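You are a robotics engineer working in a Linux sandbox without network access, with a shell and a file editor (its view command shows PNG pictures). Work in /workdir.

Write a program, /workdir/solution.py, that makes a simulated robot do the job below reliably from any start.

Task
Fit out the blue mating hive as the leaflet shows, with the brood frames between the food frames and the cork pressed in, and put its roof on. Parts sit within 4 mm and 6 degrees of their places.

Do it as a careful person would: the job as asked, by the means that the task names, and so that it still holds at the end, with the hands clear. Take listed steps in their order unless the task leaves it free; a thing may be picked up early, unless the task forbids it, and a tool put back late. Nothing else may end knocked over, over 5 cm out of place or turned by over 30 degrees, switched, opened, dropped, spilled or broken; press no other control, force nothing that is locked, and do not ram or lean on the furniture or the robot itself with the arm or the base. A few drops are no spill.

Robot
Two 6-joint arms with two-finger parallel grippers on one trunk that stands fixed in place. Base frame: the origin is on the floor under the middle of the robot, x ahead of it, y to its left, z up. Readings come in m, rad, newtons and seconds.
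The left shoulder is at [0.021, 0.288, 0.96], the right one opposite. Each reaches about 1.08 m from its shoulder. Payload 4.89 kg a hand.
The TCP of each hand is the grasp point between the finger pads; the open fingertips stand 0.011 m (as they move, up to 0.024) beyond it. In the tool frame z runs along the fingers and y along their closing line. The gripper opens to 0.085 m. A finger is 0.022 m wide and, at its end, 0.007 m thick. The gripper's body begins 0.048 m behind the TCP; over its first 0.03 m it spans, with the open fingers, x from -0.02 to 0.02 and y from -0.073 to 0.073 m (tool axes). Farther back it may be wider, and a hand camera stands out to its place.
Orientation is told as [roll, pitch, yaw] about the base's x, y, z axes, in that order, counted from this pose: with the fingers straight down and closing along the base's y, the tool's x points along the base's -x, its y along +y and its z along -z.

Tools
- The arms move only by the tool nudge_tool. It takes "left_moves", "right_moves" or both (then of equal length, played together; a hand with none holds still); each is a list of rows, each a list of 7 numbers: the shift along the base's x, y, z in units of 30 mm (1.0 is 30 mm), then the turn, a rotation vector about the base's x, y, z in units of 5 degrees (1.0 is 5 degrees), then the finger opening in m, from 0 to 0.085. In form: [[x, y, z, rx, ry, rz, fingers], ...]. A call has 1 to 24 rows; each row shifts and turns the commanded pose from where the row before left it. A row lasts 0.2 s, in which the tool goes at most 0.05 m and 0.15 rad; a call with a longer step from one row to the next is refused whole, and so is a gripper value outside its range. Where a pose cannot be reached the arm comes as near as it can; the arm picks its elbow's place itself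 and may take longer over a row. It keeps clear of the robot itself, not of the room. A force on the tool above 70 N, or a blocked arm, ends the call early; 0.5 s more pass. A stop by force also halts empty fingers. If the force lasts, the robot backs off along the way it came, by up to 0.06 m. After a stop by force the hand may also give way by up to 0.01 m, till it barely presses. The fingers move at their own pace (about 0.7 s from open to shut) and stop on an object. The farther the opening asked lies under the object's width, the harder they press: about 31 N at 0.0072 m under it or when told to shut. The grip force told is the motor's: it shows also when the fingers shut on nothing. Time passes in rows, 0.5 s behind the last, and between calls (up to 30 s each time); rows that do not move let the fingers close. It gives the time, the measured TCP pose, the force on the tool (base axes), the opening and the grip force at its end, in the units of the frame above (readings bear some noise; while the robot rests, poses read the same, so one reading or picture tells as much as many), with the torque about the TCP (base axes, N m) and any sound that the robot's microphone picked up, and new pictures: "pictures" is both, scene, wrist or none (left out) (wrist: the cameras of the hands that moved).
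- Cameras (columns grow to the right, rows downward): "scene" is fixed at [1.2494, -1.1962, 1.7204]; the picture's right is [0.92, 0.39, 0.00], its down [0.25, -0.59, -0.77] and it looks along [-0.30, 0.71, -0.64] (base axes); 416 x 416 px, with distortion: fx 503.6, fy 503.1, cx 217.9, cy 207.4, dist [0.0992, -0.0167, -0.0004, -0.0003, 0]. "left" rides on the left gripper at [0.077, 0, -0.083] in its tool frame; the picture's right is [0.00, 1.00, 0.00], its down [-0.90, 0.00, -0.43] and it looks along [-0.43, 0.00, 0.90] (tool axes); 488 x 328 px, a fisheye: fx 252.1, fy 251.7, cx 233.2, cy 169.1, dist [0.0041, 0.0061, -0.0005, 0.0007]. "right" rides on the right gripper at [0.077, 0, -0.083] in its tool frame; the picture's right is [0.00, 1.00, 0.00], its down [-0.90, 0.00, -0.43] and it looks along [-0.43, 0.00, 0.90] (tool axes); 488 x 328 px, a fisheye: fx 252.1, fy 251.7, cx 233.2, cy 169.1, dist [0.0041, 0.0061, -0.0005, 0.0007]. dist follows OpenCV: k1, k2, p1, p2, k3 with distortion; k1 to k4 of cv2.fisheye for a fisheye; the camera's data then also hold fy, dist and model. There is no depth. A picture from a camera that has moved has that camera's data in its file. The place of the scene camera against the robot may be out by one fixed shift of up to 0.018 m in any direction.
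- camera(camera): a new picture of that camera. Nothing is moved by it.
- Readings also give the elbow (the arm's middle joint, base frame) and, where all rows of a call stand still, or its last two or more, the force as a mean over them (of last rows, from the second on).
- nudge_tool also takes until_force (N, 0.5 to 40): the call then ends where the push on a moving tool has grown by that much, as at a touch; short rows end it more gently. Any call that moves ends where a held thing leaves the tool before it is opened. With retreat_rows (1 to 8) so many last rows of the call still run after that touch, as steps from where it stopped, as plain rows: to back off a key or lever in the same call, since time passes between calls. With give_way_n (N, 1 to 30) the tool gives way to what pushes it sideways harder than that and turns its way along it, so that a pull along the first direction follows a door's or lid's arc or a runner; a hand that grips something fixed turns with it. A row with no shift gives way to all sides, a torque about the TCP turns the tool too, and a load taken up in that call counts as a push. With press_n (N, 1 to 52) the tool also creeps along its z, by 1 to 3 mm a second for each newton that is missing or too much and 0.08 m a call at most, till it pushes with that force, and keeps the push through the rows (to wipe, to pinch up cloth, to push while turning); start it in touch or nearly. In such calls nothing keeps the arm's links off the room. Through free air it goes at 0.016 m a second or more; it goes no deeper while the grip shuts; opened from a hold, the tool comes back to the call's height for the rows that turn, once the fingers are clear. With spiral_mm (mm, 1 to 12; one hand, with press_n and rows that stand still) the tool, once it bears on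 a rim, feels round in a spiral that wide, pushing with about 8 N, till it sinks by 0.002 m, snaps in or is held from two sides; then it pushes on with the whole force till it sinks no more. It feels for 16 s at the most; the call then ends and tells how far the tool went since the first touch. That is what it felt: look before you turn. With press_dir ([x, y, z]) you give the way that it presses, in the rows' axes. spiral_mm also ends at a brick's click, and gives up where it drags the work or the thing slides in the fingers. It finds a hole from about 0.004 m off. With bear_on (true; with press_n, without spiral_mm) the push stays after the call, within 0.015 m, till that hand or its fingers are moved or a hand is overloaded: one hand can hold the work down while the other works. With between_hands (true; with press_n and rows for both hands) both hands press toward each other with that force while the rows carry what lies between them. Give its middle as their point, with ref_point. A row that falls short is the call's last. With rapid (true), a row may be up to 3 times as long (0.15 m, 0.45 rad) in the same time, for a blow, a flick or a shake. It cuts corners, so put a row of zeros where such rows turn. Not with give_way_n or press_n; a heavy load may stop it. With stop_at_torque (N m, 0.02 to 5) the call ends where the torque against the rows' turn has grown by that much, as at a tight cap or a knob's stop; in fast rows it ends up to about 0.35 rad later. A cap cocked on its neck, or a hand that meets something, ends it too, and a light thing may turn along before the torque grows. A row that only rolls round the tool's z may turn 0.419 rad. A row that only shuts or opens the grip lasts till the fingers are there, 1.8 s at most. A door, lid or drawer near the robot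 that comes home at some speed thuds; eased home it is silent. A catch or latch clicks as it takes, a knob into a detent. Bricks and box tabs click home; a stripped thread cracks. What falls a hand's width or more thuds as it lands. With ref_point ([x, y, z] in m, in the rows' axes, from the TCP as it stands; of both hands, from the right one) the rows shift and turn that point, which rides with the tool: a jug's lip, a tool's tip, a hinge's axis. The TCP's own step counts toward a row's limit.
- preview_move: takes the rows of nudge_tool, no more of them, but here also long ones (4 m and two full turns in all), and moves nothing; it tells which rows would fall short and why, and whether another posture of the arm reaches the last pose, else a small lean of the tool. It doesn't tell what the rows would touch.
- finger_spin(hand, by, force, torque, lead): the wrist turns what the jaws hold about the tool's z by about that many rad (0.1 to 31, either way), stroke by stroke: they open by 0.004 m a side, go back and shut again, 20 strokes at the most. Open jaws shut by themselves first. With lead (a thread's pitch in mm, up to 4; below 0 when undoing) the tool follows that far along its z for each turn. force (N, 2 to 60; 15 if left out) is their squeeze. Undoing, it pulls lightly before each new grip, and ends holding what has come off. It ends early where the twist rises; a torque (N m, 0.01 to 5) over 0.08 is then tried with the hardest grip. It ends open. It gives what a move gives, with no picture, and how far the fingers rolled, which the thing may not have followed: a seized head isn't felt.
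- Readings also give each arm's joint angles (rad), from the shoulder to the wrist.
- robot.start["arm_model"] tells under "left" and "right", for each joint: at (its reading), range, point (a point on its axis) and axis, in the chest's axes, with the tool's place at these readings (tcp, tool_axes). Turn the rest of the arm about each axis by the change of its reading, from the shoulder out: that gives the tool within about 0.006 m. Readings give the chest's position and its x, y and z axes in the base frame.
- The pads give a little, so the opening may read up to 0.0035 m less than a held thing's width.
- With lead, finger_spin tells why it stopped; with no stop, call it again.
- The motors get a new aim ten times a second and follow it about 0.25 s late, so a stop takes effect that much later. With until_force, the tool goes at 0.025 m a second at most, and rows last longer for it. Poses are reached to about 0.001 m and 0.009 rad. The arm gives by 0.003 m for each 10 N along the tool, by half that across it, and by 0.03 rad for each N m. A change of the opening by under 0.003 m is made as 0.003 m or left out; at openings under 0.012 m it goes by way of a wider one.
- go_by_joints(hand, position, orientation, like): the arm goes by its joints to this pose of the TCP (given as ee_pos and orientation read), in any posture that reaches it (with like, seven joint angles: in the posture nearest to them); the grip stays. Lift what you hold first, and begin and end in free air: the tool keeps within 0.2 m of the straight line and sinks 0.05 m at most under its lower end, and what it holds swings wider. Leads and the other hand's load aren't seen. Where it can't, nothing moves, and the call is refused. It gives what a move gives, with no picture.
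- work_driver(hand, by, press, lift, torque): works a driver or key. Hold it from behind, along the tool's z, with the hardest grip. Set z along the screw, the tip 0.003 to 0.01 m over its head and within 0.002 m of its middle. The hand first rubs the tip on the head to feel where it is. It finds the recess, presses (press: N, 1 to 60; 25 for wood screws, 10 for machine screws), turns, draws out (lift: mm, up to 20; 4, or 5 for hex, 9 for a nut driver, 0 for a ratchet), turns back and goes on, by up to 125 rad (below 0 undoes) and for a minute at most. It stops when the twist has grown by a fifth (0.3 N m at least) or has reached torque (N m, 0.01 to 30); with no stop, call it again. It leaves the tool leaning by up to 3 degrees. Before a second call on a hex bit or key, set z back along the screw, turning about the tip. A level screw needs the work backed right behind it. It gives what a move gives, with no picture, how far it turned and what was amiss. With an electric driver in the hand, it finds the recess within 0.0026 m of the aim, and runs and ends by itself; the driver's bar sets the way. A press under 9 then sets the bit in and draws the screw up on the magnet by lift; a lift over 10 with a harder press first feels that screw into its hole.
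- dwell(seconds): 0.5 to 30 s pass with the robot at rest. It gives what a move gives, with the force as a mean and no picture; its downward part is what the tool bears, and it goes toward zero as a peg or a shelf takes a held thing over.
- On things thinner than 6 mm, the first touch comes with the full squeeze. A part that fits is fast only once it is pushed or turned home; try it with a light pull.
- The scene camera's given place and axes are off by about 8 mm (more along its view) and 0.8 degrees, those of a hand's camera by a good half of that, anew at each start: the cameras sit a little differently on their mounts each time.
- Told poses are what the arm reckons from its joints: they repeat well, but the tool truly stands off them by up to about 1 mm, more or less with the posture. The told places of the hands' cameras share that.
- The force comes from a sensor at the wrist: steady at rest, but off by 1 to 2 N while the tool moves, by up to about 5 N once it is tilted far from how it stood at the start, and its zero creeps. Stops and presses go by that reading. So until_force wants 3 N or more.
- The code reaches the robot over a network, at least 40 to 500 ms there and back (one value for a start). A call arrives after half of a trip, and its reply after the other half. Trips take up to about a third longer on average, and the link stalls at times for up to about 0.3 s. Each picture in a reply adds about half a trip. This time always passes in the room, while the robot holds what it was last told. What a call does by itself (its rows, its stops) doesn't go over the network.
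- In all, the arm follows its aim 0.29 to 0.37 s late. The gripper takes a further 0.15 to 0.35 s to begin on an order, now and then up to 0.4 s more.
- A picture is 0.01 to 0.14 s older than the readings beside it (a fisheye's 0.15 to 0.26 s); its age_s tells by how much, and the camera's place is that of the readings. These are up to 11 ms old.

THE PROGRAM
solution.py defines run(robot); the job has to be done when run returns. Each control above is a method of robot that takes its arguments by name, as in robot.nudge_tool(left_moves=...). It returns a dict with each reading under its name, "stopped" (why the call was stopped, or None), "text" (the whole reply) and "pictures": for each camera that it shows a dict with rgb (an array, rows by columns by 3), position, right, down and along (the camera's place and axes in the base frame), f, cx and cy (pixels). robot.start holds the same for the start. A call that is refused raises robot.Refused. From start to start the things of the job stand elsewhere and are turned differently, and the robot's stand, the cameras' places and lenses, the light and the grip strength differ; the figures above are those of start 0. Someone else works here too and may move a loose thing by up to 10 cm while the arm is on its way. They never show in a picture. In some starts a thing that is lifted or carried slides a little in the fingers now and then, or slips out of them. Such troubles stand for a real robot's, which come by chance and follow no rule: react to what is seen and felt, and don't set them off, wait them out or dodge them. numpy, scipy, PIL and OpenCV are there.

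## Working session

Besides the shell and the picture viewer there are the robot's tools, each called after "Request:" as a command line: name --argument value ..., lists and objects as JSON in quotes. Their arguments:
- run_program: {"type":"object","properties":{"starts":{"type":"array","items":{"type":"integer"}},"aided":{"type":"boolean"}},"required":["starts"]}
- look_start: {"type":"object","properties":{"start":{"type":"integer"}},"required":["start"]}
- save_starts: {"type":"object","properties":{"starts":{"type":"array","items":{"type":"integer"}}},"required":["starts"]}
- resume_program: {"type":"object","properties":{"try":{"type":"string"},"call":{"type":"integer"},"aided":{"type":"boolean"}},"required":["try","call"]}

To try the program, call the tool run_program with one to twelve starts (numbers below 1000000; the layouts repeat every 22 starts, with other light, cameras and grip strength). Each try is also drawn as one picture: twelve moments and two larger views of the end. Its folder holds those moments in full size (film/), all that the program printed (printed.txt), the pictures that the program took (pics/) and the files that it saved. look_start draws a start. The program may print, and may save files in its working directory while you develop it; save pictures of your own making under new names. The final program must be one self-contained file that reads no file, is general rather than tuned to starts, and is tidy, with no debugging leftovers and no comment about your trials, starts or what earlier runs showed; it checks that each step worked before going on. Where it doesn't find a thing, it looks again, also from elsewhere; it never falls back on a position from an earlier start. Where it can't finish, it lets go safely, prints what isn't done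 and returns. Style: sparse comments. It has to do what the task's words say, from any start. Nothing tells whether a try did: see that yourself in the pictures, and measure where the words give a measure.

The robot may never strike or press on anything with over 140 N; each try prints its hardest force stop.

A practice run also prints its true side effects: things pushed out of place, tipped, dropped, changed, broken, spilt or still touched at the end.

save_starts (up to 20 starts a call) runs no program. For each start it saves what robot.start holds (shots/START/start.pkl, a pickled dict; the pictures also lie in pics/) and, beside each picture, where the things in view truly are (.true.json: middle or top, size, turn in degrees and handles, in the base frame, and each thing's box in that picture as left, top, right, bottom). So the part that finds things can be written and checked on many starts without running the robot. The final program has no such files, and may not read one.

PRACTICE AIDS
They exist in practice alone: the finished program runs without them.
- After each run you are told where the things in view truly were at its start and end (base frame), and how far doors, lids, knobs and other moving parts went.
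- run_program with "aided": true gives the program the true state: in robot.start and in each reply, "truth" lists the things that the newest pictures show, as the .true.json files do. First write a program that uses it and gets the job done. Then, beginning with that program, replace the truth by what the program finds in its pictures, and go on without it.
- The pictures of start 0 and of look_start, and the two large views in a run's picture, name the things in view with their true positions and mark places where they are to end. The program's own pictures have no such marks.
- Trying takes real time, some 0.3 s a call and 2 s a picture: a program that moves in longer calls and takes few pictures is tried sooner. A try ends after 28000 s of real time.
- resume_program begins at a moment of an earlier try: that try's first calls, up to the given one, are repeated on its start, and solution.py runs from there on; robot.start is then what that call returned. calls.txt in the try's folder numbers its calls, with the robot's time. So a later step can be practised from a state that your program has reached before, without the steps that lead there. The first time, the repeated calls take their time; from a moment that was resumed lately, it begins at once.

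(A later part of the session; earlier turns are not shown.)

```bash
cd /workdir; ls; ls dev dev/src runs; wc -l dev/src/*.py; cat dev/src/10_head.py dev/src/20_models.py
```

```text
__pycache__
dev
pics
runs
shots
solution.py
start0
view
dev:
ba.py
base0.py
build.sh
cam.py
collect.py
debug.py
dims.py
fits.pkl
mont.py
mounts.pkl
ortho.py
sheet.py
show.py
src
t1.py
t2.py
t3.py
t4.py
t5.py
t6.py
t7.py
truth.py
v.py
x13.npy
x15.npy

dev/src:
10_head.py
20_models.py
30_vision.py
40_arm.py
50_parts.py
60_job.py

runs:
002_start1
004_start0
005_start13
006_start13
007_start15
008_start15
009_start15
010_start110
010_start111
010_start112
010_start113
010_start114
010_start115
010_start116
010_start117
010_start118
010_start119
010_start120
011_start121
011_start122
011_start123
011_start124
011_start125
011_start126
011_start127
011_start128
011_start129
011_start130
011_start131
012_start15
013_start0
013_start10
013_start14
013_start15
   82 dev/src/10_head.py
  121 dev/src/20_models.py
  277 dev/src/30_vision.py
   88 dev/src/40_arm.py
   60 dev/src/50_parts.py
  385 dev/src/60_job.py
 1013 total
"""Fits out the blue mating hive in the leaflet's order, with the right arm and its hand camera."""
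import collections
import functools
import itertools

import cv2
import numpy as np
from scipy.spatial.transform import Rotation

MM = 0.001
DEG = np.pi / 180
TABLE = 0.745
UP = np.array([0.0, 0.0, 1.0])


# ---------------------------------------------------------------- poses (4 x 4 matrices)

def shift(x=0.0, y=0.0, z=0.0):
    T = np.eye(4)
    T[:3, 3] = x, y, z
    return T


def mm(x=0.0, y=0.0, z=0.0):
    return shift(x * MM, y * MM, z * MM)


def turn(x=0.0, y=0.0, z=0.0):
    T = np.eye(4)
    T[:3, :3] = Rotation.from_rotvec([x, y, z]).as_matrix()
    return T


def inv(T):
    U = np.eye(4)
    U[:3, :3] = T[:3, :3].T
    U[:3, 3] = -T[:3, :3].T @ T[:3, 3]
    return U


def apply(T, points):
    return np.asarray(points) @ T[:3, :3].T + T[:3, 3]


def rotvec(T):
    return Rotation.from_matrix(T[:3, :3]).as_rotvec()


def yaw_of(T):
    return np.arctan2(T[1, 0] - T[0, 1], T[0, 0] + T[1, 1])


def tilt_of(T):
    return np.arccos(np.clip(T[2, 2], -1, 1))


def wrap(angle):
    return (angle + np.pi) % (2 * np.pi) - np.pi


def norm(v):
    return np.linalg.norm(v, axis=-1)


def unit(v):
    return v / np.maximum(norm(v), 1e-12)[..., None]


def at_height(T, z):
    return shift(z=z - T[2, 3]) @ T


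DOWN = turn(y=np.pi)


def hand(yaw=0.0, lean=0.0):
    """Fingers down, closing along y turned by yaw; a lean swings their tips away from the camera."""
    return turn(z=yaw) @ turn(y=-lean) @ DOWN


class Trouble(Exception):
    """A step did not go as meant."""


# ---------------------------------------------------------------- shapes (given in mm)

def box(x0, x1, y0, y1, z0, z1, colour):
    outline = np.array([[x0, y0], [x1, y0], [x1, y1], [x0, y1]], float)
    return np.c_[outline, [z0] * 4] * MM, np.c_[outline, [z1] * 4] * MM, colour


def block(width, length, z0, z1, colour, x=0, y=0):
    return box(x - width / 2, x + width / 2, y - length / 2, y + length / 2, z0, z1, colour)


def cone(d0, d1, z0, z1, colour, x=0, y=0, sides=24):
    angle = np.arange(sides) * 2 * np.pi / sides
    ring = np.c_[np.cos(angle), np.sin(angle)] / (1 + np.cos(np.pi / sides))
    return (np.c_[ring * d0 + [x, y], [z0] * sides] * MM, np.c_[ring * d1 + [x, y], [z1] * sides] * MM, colour)


def spread(length, pitch):
    n = max(1, round(length / pitch))
    return (np.arange(n)[:, None] + 0.5) / n


class Shape:
    """Convex solids, with points on their edges and faces. Holes are (x, y, z, diameter) in a top face."""

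    def __init__(self, solids, holes=(), pitch=3.0, round_=False):
        self.round = round_
        pitch *= MM
        planes, edges, skin = [], [], []
        for low, high, colour in solids:
            low2, high2 = np.roll(low, -1, 0), np.roll(high, -1, 0)
            sides = unit(np.cross(low2 - low, high - low))
            planes.append(np.r_[np.c_[sides, (sides * low).sum(1)], [[0, 0, -1, -low[0, 2]], [0, 0, 1, high[0, 2]]]])
            code = list(COLOURS).index(colour)
            faces = [(a, b, d, c, n) for a, b, c, d, n in zip(low, low2, high2, high, sides)]
            for ring, n in ((low, -UP), (high, UP)):
                middle = ring.mean(0)
                faces += ([(*ring[[0, 1, 3, 2]], n)] if len(ring) == 4 else
                          [(middle, middle, a, b, n) for a, b in zip(ring, np.roll(ring, -1, 0))])
            for a, b, c, d, n in faces:
                for t in spread(norm(c - a), 2 * pitch):
                    p, q = a + t * (c - a), b + t * (d - b)
                    skin += [[*point, *n, code] for point in p + spread(norm(q - p), 2 * pitch) * (q - p)]
            for i, n in enumerate(sides):
                for a, b, m in ((low[i], low2[i], -UP), (high[i], high2[i], UP), (low[i], high[i], sides[i - 1])):
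                    edges += [[*p, *unit(b - a), *n, *m, code] for p in a + spread(norm(b - a), pitch) * (b - a)]
        most = max(map(len, planes))
        self.planes = np.array([np.resize(p, (most, 4)) for p in planes])
        self.corners = np.concatenate([np.r_[low, high] for low, high, _ in solids])

        edges, skin = np.array(edges), np.array(skin)
        n, m = edges[:, 6:9], edges[:, 9:12]
        buried = np.any([self.distance(edges[:, :3] + 0.2 * MM * unit(d)) < 0 for d in (n + m, n - m, m - n)], 0)
        edges, skin = edges[~buried], skin[self.distance(skin[:, :3] + 0.2 * MM * skin[:, 3:6]) > 0]
        for x, y, z, diameter in holes:
            middle = np.array([x, y, z]) * MM
            out = np.array([[np.cos(a), np.sin(a), 0] for a in np.arange(24) * np.pi / 12])
            edges = np.r_[edges, [[*(middle + r * diameter * MM / 2), *np.cross(UP, r), *-r, *UP, code] for r in out]]
            skin = skin[norm((skin[:, :3] - middle)[:, :2]) > diameter * MM / 2 + pitch]
        self.edges, self.skin = edges, skin

    def distance(self, points):
        """Distance from the solids, never overstated; below zero inside."""
        return (np.tensordot(points, self.planes[..., :3], (-1, -1)) - self.planes[..., 3]).max(-1).min(-1)

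    def hides(self, eye, points):
        """Which points lie behind the solids as seen from the eye."""
        room = self.planes[..., 3] - self.planes[..., :3] @ eye
        rate = np.tensordot(points - eye, self.planes[..., :3], (-1, -1))
        reach = room / np.where(rate == 0, 1e-12, rate)
        enter = np.where(rate < 0, reach, 0).max(-1)
        leave = np.where(rate >= 0, reach, 1).min(-1)
        return ((leave - enter) * norm(points - eye)[:, None] > 0.3 * MM).any(-1)


# Ranges of hue (degrees) and saturation, and how much the colour pales in glare.
COLOURS = {'blue': (198, 222, 0.22, 1, 0), 'green': (105, 150, 0.28, 1, 1), 'yellow': (34, 53, 0.52, 1, 0),
           'brown': (12, 22, 0.38, 0.8, 0), 'orange': (15, 26, 0.62, 1, 1), 'red': (-5, 9, 0.48, 1, 0),
           'wood': (29, 38, 0.27, 0.5, 0.5), 'cork': (28, 37, 0.35, 0.6, 0.2), 'comb': (15, 70, 0, 1, 0),
           'grey': (0, 360, 0, 0.3, 0)}

BOARD, RIM, LEDGE, RAIL = 8, 128, 97, 93
RACK_SLOTS = (-102.5, -63.5, -24.5, 14.5, 49.5, 95.5)
BOTH = (-1, 1)


def frame_shape(colour, filling='comb', bar=20, tab=12, sheet=16, drop=74):
    return Shape([block(bar, 118, 0, 9, colour), block(tab, 30, 9, 26, colour), block(sheet, 90, -drop, 0, filling)])


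HIVE = Shape([block(10, 132, 0, RIM, 'blue', x=97 * s) for s in BOTH]
             + [block(184, 6, 0, RIM, 'blue', y=63 * s) for s in BOTH]
             + [block(184, 9, 0, LEDGE, 'blue', y=55.5 * s) for s in BOTH]
             + [block(184, 102, 0, 8, 'blue'), block(80, 26, 0, 8, 'blue', y=-79)]
             + [block(6, 5.5, 8, 42, 'blue', x=24 * s, y=-68.75) for s in BOTH]
             + [block(12, 3, 8, 42, 'blue', x=21 * s, y=-73) for s in BOTH]
             + [block(width, 9, LEDGE, 104, 'grey', x=x, y=55.5 * s) for s in BOTH for x, width in
                ((-86.5, 11), (-53, 9), (-35.2, 4.5), (-6, 8), (25, 8), (56, 8), (87.5, 9))], pitch=4)
RACK = Shape([block(248, 250, 0, BOARD, 'grey'), block(32, 20, BOARD, 20, 'grey', x=-21.5, y=-85),
              block(25, 25, BOARD, 28, 'grey', x=-88, y=-102)]
             + [block(248, 13, 85, 98, 'grey', y=y) for y in (-1.5, 110.5)]
             + [block(10, 10, BOARD, 85, 'grey', x=119 * s, y=y) for s in BOTH for y in (-1.5, 110.5)], pitch=6)
LOADED_RACK = Shape([block(248, 250, 0, BOARD, 'grey'), block(38, 92, 34, 102, 'green', x=RACK_SLOTS[-1], y=54.5)]
                    + [block(20, 118, RAIL, 102, colour, x=x, y=54.5)
                       for x, colour in zip(RACK_SLOTS, ('yellow', 'yellow', 'brown', 'brown'))], pitch=6)
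SLIDE = Shape([block(40, 4.5, 0, 50, 'orange'), block(28, 4.5, 50, 66, 'orange')], pitch=1.5)
FEEDER = Shape([block(3, 92, -59, 9, 'green', x=17.5 * s) for s in BOTH]
               + [block(32, 3, -59, 9, 'green', y=44.5 * s) for s in BOTH]
               + [block(20, 13, 0, 9, 'green', y=52.5 * s) for s in BOTH] + [block(32, 86, -59, -56, 'green')])
LID = Shape([block(38, 92, 0, 3, 'green'), block(12, 26, 3, 18, 'green'), block(30, 84, -5, 0, 'green')], pitch=2)
EXCLUDER = frame_shape('grey', 'grey', bar=8, tab=8, sheet=4, drop=79)
BROOD = frame_shape('brown')
FOOD = frame_shape('yellow')
COVER = Shape([block(204, 132, 0, 11, 'wood'), block(44, 14, 11, 25, 'wood')],
              holes=[(-60, 0, 11, 23), (56, 32, 11, 13)], pitch=4)
HOLDER = Shape([cone(20, 20, 0, 12, 'red'), cone(11.5, 11.5, -15, 0, 'red'), cone(8, 11.5, -20, -15, 'red')],
               pitch=1.5, round_=True)
CORK = Shape([cone(30, 30, 0, 11, 'cork'), cone(22, 22, -8, 0, 'cork')], pitch=1.5, round_=True)
ROOF = Shape([block(223, 151, 0, 38, 'grey'), block(58, 14, 38, 58, 'wood')], pitch=4)
```

```bash
cd /workdir; cat dev/src/30_vision.py dev/src/40_arm.py
```

```text
# ---------------------------------------------------------------- seeing

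def fingertip(gap):
    """How far the fingertips stand beyond the TCP."""
    return np.sqrt(0.05715 ** 2 - (gap / 2 - 0.005) ** 2) - 0.0325


@functools.cache
def gripper(gap_mm, camera=False):
    """The hand in the tool frame."""
    half, tip = gap_mm / 2, fingertip(gap_mm * MM) / MM
    solids = [block(40, 80, -95, -48, 'grey'), block(76, 80, -200, -95, 'grey')]
    solids += [box(60, 100, -22, 22, -115, -78, 'grey')] * camera
    for s in BOTH:
        solids += [block(22, 7, tip - 7, tip, 'grey', y=s * (half + 3.5)),
                   block(22, 13, tip - 37, tip - 7, 'grey', y=s * (half + 6.5)),
                   block(28, 34, tip - 62, tip - 37, 'grey', y=s * (half + 14)),
                   block(38, half + 30, -90, tip - 62, 'grey', y=s * (half / 2 + 28))]
    return Shape(solids, pitch=4)


class Thing:
    """A shape at a pose. It moves along with what it rides on."""

    def __init__(self, name, shape, pose=None):
        self.name, self.shape, self.local, self.carrier = name, shape, pose, None

    @property
    def pose(self):
        return self.carrier.pose @ self.local if self.carrier else self.local

    @pose.setter
    def pose(self, T):
        self.local = inv(self.carrier.pose) @ T if self.carrier else T

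    @property
    def corners(self):
        return apply(self.pose, self.shape.corners)

    def ride(self, carrier):
        pose, self.carrier = self.pose, carrier
        self.pose = pose

    def at(self, pose):
        return Thing(self.name, self.shape, pose)

    def clearance(self, other):
        """The gap between the two, exact enough when it is small."""
        a, b = self.corners, other.corners
        apart = np.maximum(a.min(0) - b.max(0), b.min(0) - a.max(0)).max()
        if apart > 0.02:
            return apart
        T = inv(other.pose) @ self.pose
        return min(other.shape.distance(apply(T, self.shape.edges[:, :3])).min(),
                   self.shape.distance(apply(inv(T), other.shape.edges[:, :3])).min())


class View:
    """A picture. The mount, which may be shared and changed, corrects the camera's told place."""

    def __init__(self, picture, mount=None, hands=()):
        self.rgb = np.asarray(picture['rgb'], np.float32)
        self.lens = picture
        self.told = shift(*picture['position'])
        self.told[:3, :3] = Rotation.from_matrix(np.transpose([picture[k] for k in ('right', 'down', 'along')])).as_matrix()
        self.mount = np.eye(4) if mount is None else mount
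        self.hands = list(hands)
        hue, saturation, value = cv2.split(cv2.cvtColor(cv2.GaussianBlur(self.rgb, (0, 0), 0.6), cv2.COLOR_RGB2HSV))
        glare = np.clip((value - 195) / 45, 0, 1)
        likeness = []
        for h0, h1, s0, s1, pales in COLOURS.values():
            h1, s0 = h1 + 22 * pales * glare, s0 * (1 - 0.55 * pales * glare)
            off_hue = np.maximum(abs((hue - (h0 + h1) / 2 + 180) % 360 - 180) - (h1 - h0) / 2, 0)
            off_saturation = np.maximum(np.maximum(s0 - saturation, saturation - s1), 0)
            likeness.append(np.exp(-(off_hue / (3 + 0.12 * (h1 - h0))) ** 2 - (off_saturation / 0.08) ** 2))
        self.likeness = np.array(likeness, np.float32)

    @property
    def pose(self):
        return self.told @ self.mount

    def project(self, points):
        x, y, z = np.moveaxis(apply(inv(self.pose), points), -1, 0)
        k = self.lens['dist']
        if self.lens['model'] == 'fisheye':
            r = np.hypot(x, y) + 1e-12
            t = np.arctan2(r, z)
            s = t * np.polyval([*k[::-1], 1], t * t) / r
            u, v = x * s, y * s
        else:
            x, y = x / z, y / z
            r2 = np.minimum(x * x + y * y, 1)
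            s = np.polyval([k[4], k[1], k[0], 1], r2)
            u = x * s + 2 * k[2] * x * y + k[3] * (r2 + 2 * x * x)
            v = y * s + 2 * k[3] * x * y + k[2] * (r2 + 2 * y * y)
        return np.stack([self.lens['f'] * u + self.lens['cx'], self.lens['fy'] * v + self.lens['cy']], -1).astype(np.float32)

    def shows(self, points, things=()):
        uv = self.project(points)
        seen = ((uv > 3) & (uv < np.array(self.rgb.shape[1::-1]) - 4)).all(-1)
        seen &= norm(uv - [self.lens['cx'], self.lens['cy']]) < 1.02 * self.lens['f']
        eye = self.pose[:3, 3]
        rays = unit(points - eye)
        for thing in [*self.hands, *things]:
            corners, local = thing.corners, inv(thing.pose)
            middle = corners.mean(0)
            near = seen & (norm(np.cross(middle - eye, rays)) < norm(corners - middle).max())
            seen[near] = ~thing.shape.hides(apply(local, eye), apply(local, points[near]))
        return seen

    def like(self, uv, codes):
        """How well the pixels match the colours with these codes."""
        col, row = (np.clip(np.rint(uv[..., i]).astype(int), 0, self.rgb.shape[1 - i] - 1) for i in (0, 1))
        return self.likeness[codes.astype(int), row, col]


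def sample(image, uv):
    return cv2.remap(image, uv, None, cv2.INTER_LINEAR, borderMode=cv2.BORDER_REPLICATE)


def trace(view, thing, others, reach):
    """For each visible edge point: the steps in the picture across it, and how poses would move it."""
    E, R, eye = thing.shape.edges, thing.pose[:3, :3], view.pose[:3, 3]
    points = apply(thing.pose, E[:, :3])
    along, n, m = (E[:, i:i + 3] @ R.T for i in (3, 6, 9))
    ray = unit(points - eye)
    front = np.stack([(n * ray).sum(1), (m * ray).sum(1)]) < 0
    outline = front[0] != front[1]
    keep = (outline | front[0] & ((n * m).sum(1) < 0.7)) & (norm(np.cross(along, ray)) > 0.25)
    keep[keep] = view.shows(points[keep], [thing, *others])
    if not keep.any():
        return None
    points, outline, codes = points[keep], outline[keep, None], E[keep, 12, None]
    across = unit(np.cross(along, ray))[keep]
    across *= np.where((across * (n + m)[keep]).sum(1) < 0, -1, 1)[:, None]
    pixel = norm(points - eye)[:, None] / view.lens['f']
    offsets = np.arange(-reach - 2, reach + 2.1, 0.5)
    line = points[:, None] + (across * pixel)[:, None] * offsets[:, None]
    aside = (unit(np.cross(ray[keep], across)) * pixel)[:, None]
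    uv = view.project(line)
    colour = (sample(view.rgb, uv) + sample(view.rgb, view.project(line + aside))
              + sample(view.rgb, view.project(line - aside))) / 3
    slope = norm(colour[:, 2:] - colour[:, :-2]) / (colour[:, 1:-1].mean(-1) + 60)
    before, here, after = slope[:, 2:-4], slope[:, 3:-3], slope[:, 4:-2]
    own = view.like(uv, codes)
    inner, outer = own[:, :-8], own[:, 8:]
    match = np.where(outline, (0.2 + 0.8 * inner) * (1 - 0.4 * outer), 0.1 + 0.3 * (inner + outer))
    strength = ((here >= before) & (here > after)) * here ** 2 / (here ** 2 + 0.08 ** 2) * match
    place = offsets[4:-4] + 0.25 * np.clip((after - before) / np.maximum(2 * here - before - after, 1e-6), -1, 1)
    pull = across / pixel
    C = view.pose[:3, :3]
    slopes = np.c_[pull @ R, np.cross(points - thing.pose[:3, 3], pull) @ R, -pull @ C, -np.cross(points - eye, pull) @ C]
    return place, strength, slopes, outline[:, 0]


def nudge(delta):
    return shift(*delta[:3]) @ turn(*delta[3:])


def departure(T):
    return np.r_[T[:3, 3], rotvec(T)]


def fit(thing, views, others=(), slack=(8, 8, 1, 0.5, 0.5, 8), reaches=(8, 4, 3), calibrate=False):
    """Lays the thing's edges on those in the pictures; slack is its doubt in mm and degrees, in its own axes."""
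    found = thing.at(thing.pose)
    doubt = np.r_[slack, [4, 4, 8, 0.5, 0.5, 0.5] if calibrate else [1e-3] * 6] * np.tile(np.repeat([MM, DEG], 3), 2)
    for reach in reaches:
        traces = [t for t in (trace(view, found, others, reach) for view in views) if t]
        if not traces:
            break
        place, strength, slopes, _ = map(np.concatenate, zip(*traces))
        gone = np.r_[departure(inv(thing.pose) @ found.pose), departure(views[0].mount) * calibrate]
        delta = np.zeros(12)
        for width in np.geomspace(reach / 2, max(0.6, reach / 6), 8):
            weight = strength * np.exp(-0.5 * ((place - (slopes @ delta)[:, None]) / width) ** 2)
            weight /= (weight.sum(1, keepdims=True) + 0.3) * (2 * width) ** 2
            delta = np.linalg.solve(slopes.T * weight.sum(1) @ slopes + np.diag(doubt ** -2),
                                    slopes.T @ (weight * place).sum(1) - gone / doubt ** 2)
        found.pose = found.pose @ nudge(delta[:6])
        if calibrate:
            views[0].mount[:] = views[0].mount @ nudge(delta[6:])
    return found


def agreement(thing, views, others=()):
    """How well the pictures bear out the thing's outline and colour, from 0 to 1."""
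    edge, face, facing = [], [], 0
    for view in views:
        traced = trace(view, thing, others, 2)
        if traced:
            place, strength, _, outline = traced
            edge += list((strength * np.exp(-0.5 * (place / 1.2) ** 2)).max(1)[outline])
        skin = thing.shape.skin
        points = apply(thing.pose, skin[:, :3])
        area = (skin[:, 3:6] @ thing.pose[:3, :3].T * unit(view.pose[:3, 3] - points)).sum(1)
        seen = area > 0.2
        facing += seen.sum()
        seen[seen] = view.shows(points[seen], [thing, *others])
        face += list(view.like(view.project(points[seen]), skin[seen, 6]))
    return np.mean(edge) * np.mean(face) * min(1, 3 * len(face) / facing) if edge and face else 0.0


def search(shape, rest, views, others, centre, radius, count=4):
    """Likely poses near the centre for a shape that lies as at rest, from its look from above."""
    rest = shift(-rest[0, 3], -rest[1, 3]) @ rest
    extent = norm(apply(rest, shape.corners)[:, :2]).max()
    cell = np.clip(extent / 15, 2 * MM, 6 * MM)
    n, pad = int(radius / cell), int(extent / cell) + 2
    axis = np.arange(-n - pad, n + pad + 1) * cell
    ground = np.stack(np.meshgrid(axis + centre[0], axis + centre[1], indexing='ij'), -1)

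    def from_above(marks, rise):
        marks = marks[rise > 0.6]
        marks = marks[~shape.hides(rest[2, :3] * 10, marks[:, :3])]
        return marks[np.random.default_rng(0).permutation(len(marks))[:60]]

    up = rest[2, :3]
    skin = from_above(shape.skin, shape.skin[:, 3:6] @ up)
    rises = np.sort([shape.edges[:, 6:9] @ up, shape.edges[:, 9:12] @ up], 0)
    edges = from_above(shape.edges, (rises[1] > 0.1) & (rises[0] < 0.1) & (abs(shape.edges[:, 3:6] @ up) < 0.7))

    @functools.cache
    def layer(level):
        points = np.dstack([ground, np.full(ground.shape[:2], level * cell)])
        coarse = points[::4, ::4]
        seen = [cv2.resize(view.shows(coarse.reshape(-1, 3), others).reshape(coarse.shape[:2]).astype(np.float32),
                           points.shape[:2]) > 0.99 for view in views]
        return [view.project(points) for view in views], np.array(seen)

    def blend(maps, seen):
        return ((np.array(maps) * seen).sum(0) + 0.02) / (seen.sum(0) + 0.1)

    @functools.cache
    def colour_map(level, code):
        places, seen = layer(level)
        return blend([view.like(uv, np.array(code)) for view, uv in zip(views, places)], seen)

    @functools.cache
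    def step_map(level, eighth):
        places, seen = layer(level)
        d = 1.3 * np.array([-np.sin(eighth * np.pi / 8), np.cos(eighth * np.pi / 8)])
        maps = []
        for view, uv in zip(views, places):
            flat = cv2.GaussianBlur(sample(view.rgb, uv), (0, 0), 0.6)
            a, b = (cv2.warpAffine(flat, np.array([[1, 0, s * d[1]], [0, 1, s * d[0]]]), flat.shape[:2]) for s in BOTH)
            step = norm(a - b) / (flat.mean(-1) + 60)
            maps.append(step ** 2 / (step ** 2 + 0.25 ** 2))
        return blend(maps, seen)

    def gather(source, points, kinds):
        total = 0
        for (i, j), z, kind in zip(np.rint(points[:, :2] / cell).astype(int) + pad, points[:, 2], kinds):
            total = total + source(round(z / cell), kind)[i:i + 2 * n + 1, j:j + 2 * n + 1]
        return total / len(points)

    turns = 1 if shape.round and abs(up[2]) > 0.9 else 72
    poses = [turn(z=2 * np.pi * k / turns) @ rest for k in range(turns)]
    scores = []
    for T in poses:
        along = edges[:, 3:6] @ T[:3, :3].T
        eighths = np.rint(np.arctan2(along[:, 1], along[:, 0]) * 8 / np.pi).astype(int) % 8
        scores.append(gather(colour_map, apply(T, skin[:, :3]), skin[:, 6]) * gather(step_map, apply(T, edges[:, :3]), eighths))
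    scores, found = np.array(scores, np.float32), []
    for _ in range(count):
        k, i, j = np.unravel_index(scores.argmax(), scores.shape)
        found.append(shift(*ground[i + pad, j + pad]) @ poses[k])
        scores[np.arange(k - 4, k + 5) % turns, max(i - 4, 0):i + 5, max(j - 4, 0):j + 5] = 0
    return found


def best_fit(thing, poses, views, others, slack, reaches=(8, 4, 3)):
    """The best of the fits that begin at these poses, with its agreement."""
    fits = [fit(thing.at(pose), views, others, slack, reaches) for pose in poses]
    return max(((found.pose, agreement(found, views, others)) for found in fits), key=lambda result: result[1])


# ---------------------------------------------------------------- the arm

class Arm:
    ROLL_LIMIT = 170 * DEG
    SPARE = 0.005

    def __init__(self, robot, side):
        self.robot, self.side = robot, side
        model = robot.start['arm_model'][side]
        point, axis = np.array(model['point']), np.array(model['axis'])
        tcp, tool_z = np.array(model['tcp']), np.array(model['tool_axes'][2])
        self.base = point[0] + robot.start['chest position']
        self.offset = (point[5] - point[0]) @ axis[1]
        self.upper = norm(np.cross(point[3] - point[1], axis[1]))
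        self.fore = norm(np.cross(point[4] - point[3], axis[1]))
        self.wrist = abs((point[6] - point[5]) @ axis[5])
        self.tool = (tcp - point[5]) @ tool_z
        self.grip = 0.085
        self.read(robot.start)

    def read(self, reply):
        self.reply = reply
        self.pose = shift(*reply[self.side + '_ee_pos'])
        self.pose[:3, :3] = Rotation.from_euler('xyz', reply[self.side + '_orientation']).as_matrix() @ DOWN[:3, :3]
        self.gap = reply[self.side + '_finger_gap']
        self.force = np.array(reply.get(self.side + '_mean force', reply[self.side + '_force']))
        self.stopped = reply['stopped']

    def wrist_joints(self, T):
        """The middles of the wrist's housings at a tool pose, from the hand inward, and the arm's bearing."""
        last = T[:3, 3] - self.tool * T[:3, 2]
        w = last - self.base
        bearing = np.arctan2(w[1], w[0]) - np.arcsin(np.clip(self.offset / norm(w[:2]), -1, 1))
        side = np.array([-np.sin(bearing), np.cos(bearing), 0])
        middle = last - self.wrist * unit(np.cross(T[:3, 2], side))
        return np.array([last, middle, middle - self.offset * side]), bearing

    def posture(self, T):
        """Spare reach, the wrist's roll and the arm's bearing at a tool pose."""
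        (last, middle, first), bearing = self.wrist_joints(T)
        roll = np.arctan2(np.cross(middle - last, T[:3, 0]) @ T[:3, 2], (middle - last) @ T[:3, 0])
        return self.upper + self.fore - norm(first - self.base), roll, bearing

    def reaches(self, *poses, spare=SPARE):
        states = [self.posture(T) for T in poses]
        return all(s > spare and abs(roll) < self.ROLL_LIMIT for s, roll, _ in states)

    def heading(self, T):
        """A pose as position, yaw counted within the wrist's range, and swing."""
        _, roll, bearing = self.posture(T)
        yaw = bearing - roll + wrap(yaw_of(T @ DOWN) - bearing + roll)
        return np.r_[T[:3, 3], yaw, rotvec(turn(z=-yaw) @ T @ DOWN)[:2]]

    def line(self, A, B, step=0.04):
        a, b = self.heading(A), self.heading(B)
        n = max(1, int(np.ceil(max(norm(b[:3] - a[:3]) / step, norm(b[3:] - a[3:]) / 0.13))))
        states = [a + (b - a) * k / n for k in range(1, n + 1)]
        return [shift(*s[:3]) @ turn(z=s[3]) @ turn(s[4], s[5]) @ DOWN for s in states]

    def send(self, steps, hold=0, look=False, **options):
        """Plays (shift, rotation vector) steps; stops at the first call that is cut short."""
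        rows = [[*map(float, d / 0.03), *map(float, w / (5 * DEG)), float(self.grip)] for d, w in steps]
        rows += [[0.0] * 6 + [float(self.grip)]] * max(hold, 2 * look)
        for i in range(0, len(rows), 24):
            if look and i + 24 >= len(rows):
                options['pictures'] = 'wrist'
            self.read(self.robot.nudge_tool(**{self.side + '_moves': rows[i:i + 24]}, **options))
            if self.stopped:
                break

    def move(self, *poses, grip=None, step=0.04, **options):
        if grip is not None:
            self.grip = grip
        path = [self.pose]
        for T in poses:
            path += self.line(path[-1], T, step)
        self.send([(B[:3, 3] - A[:3, 3], rotvec(B @ inv(A))) for A, B in zip(path, path[1:])], **options)

    def slide(self, d, step=0.02, **options):
        """A straight shift of the commanded pose."""
        n = max(1, int(np.ceil(norm(d) / step)))
        self.send([(np.asarray(d) / n, np.zeros(3))] * n, **options)

    def fingers(self, grip, **options):
        self.grip = grip
        self.send([], hold=4, **options)
```

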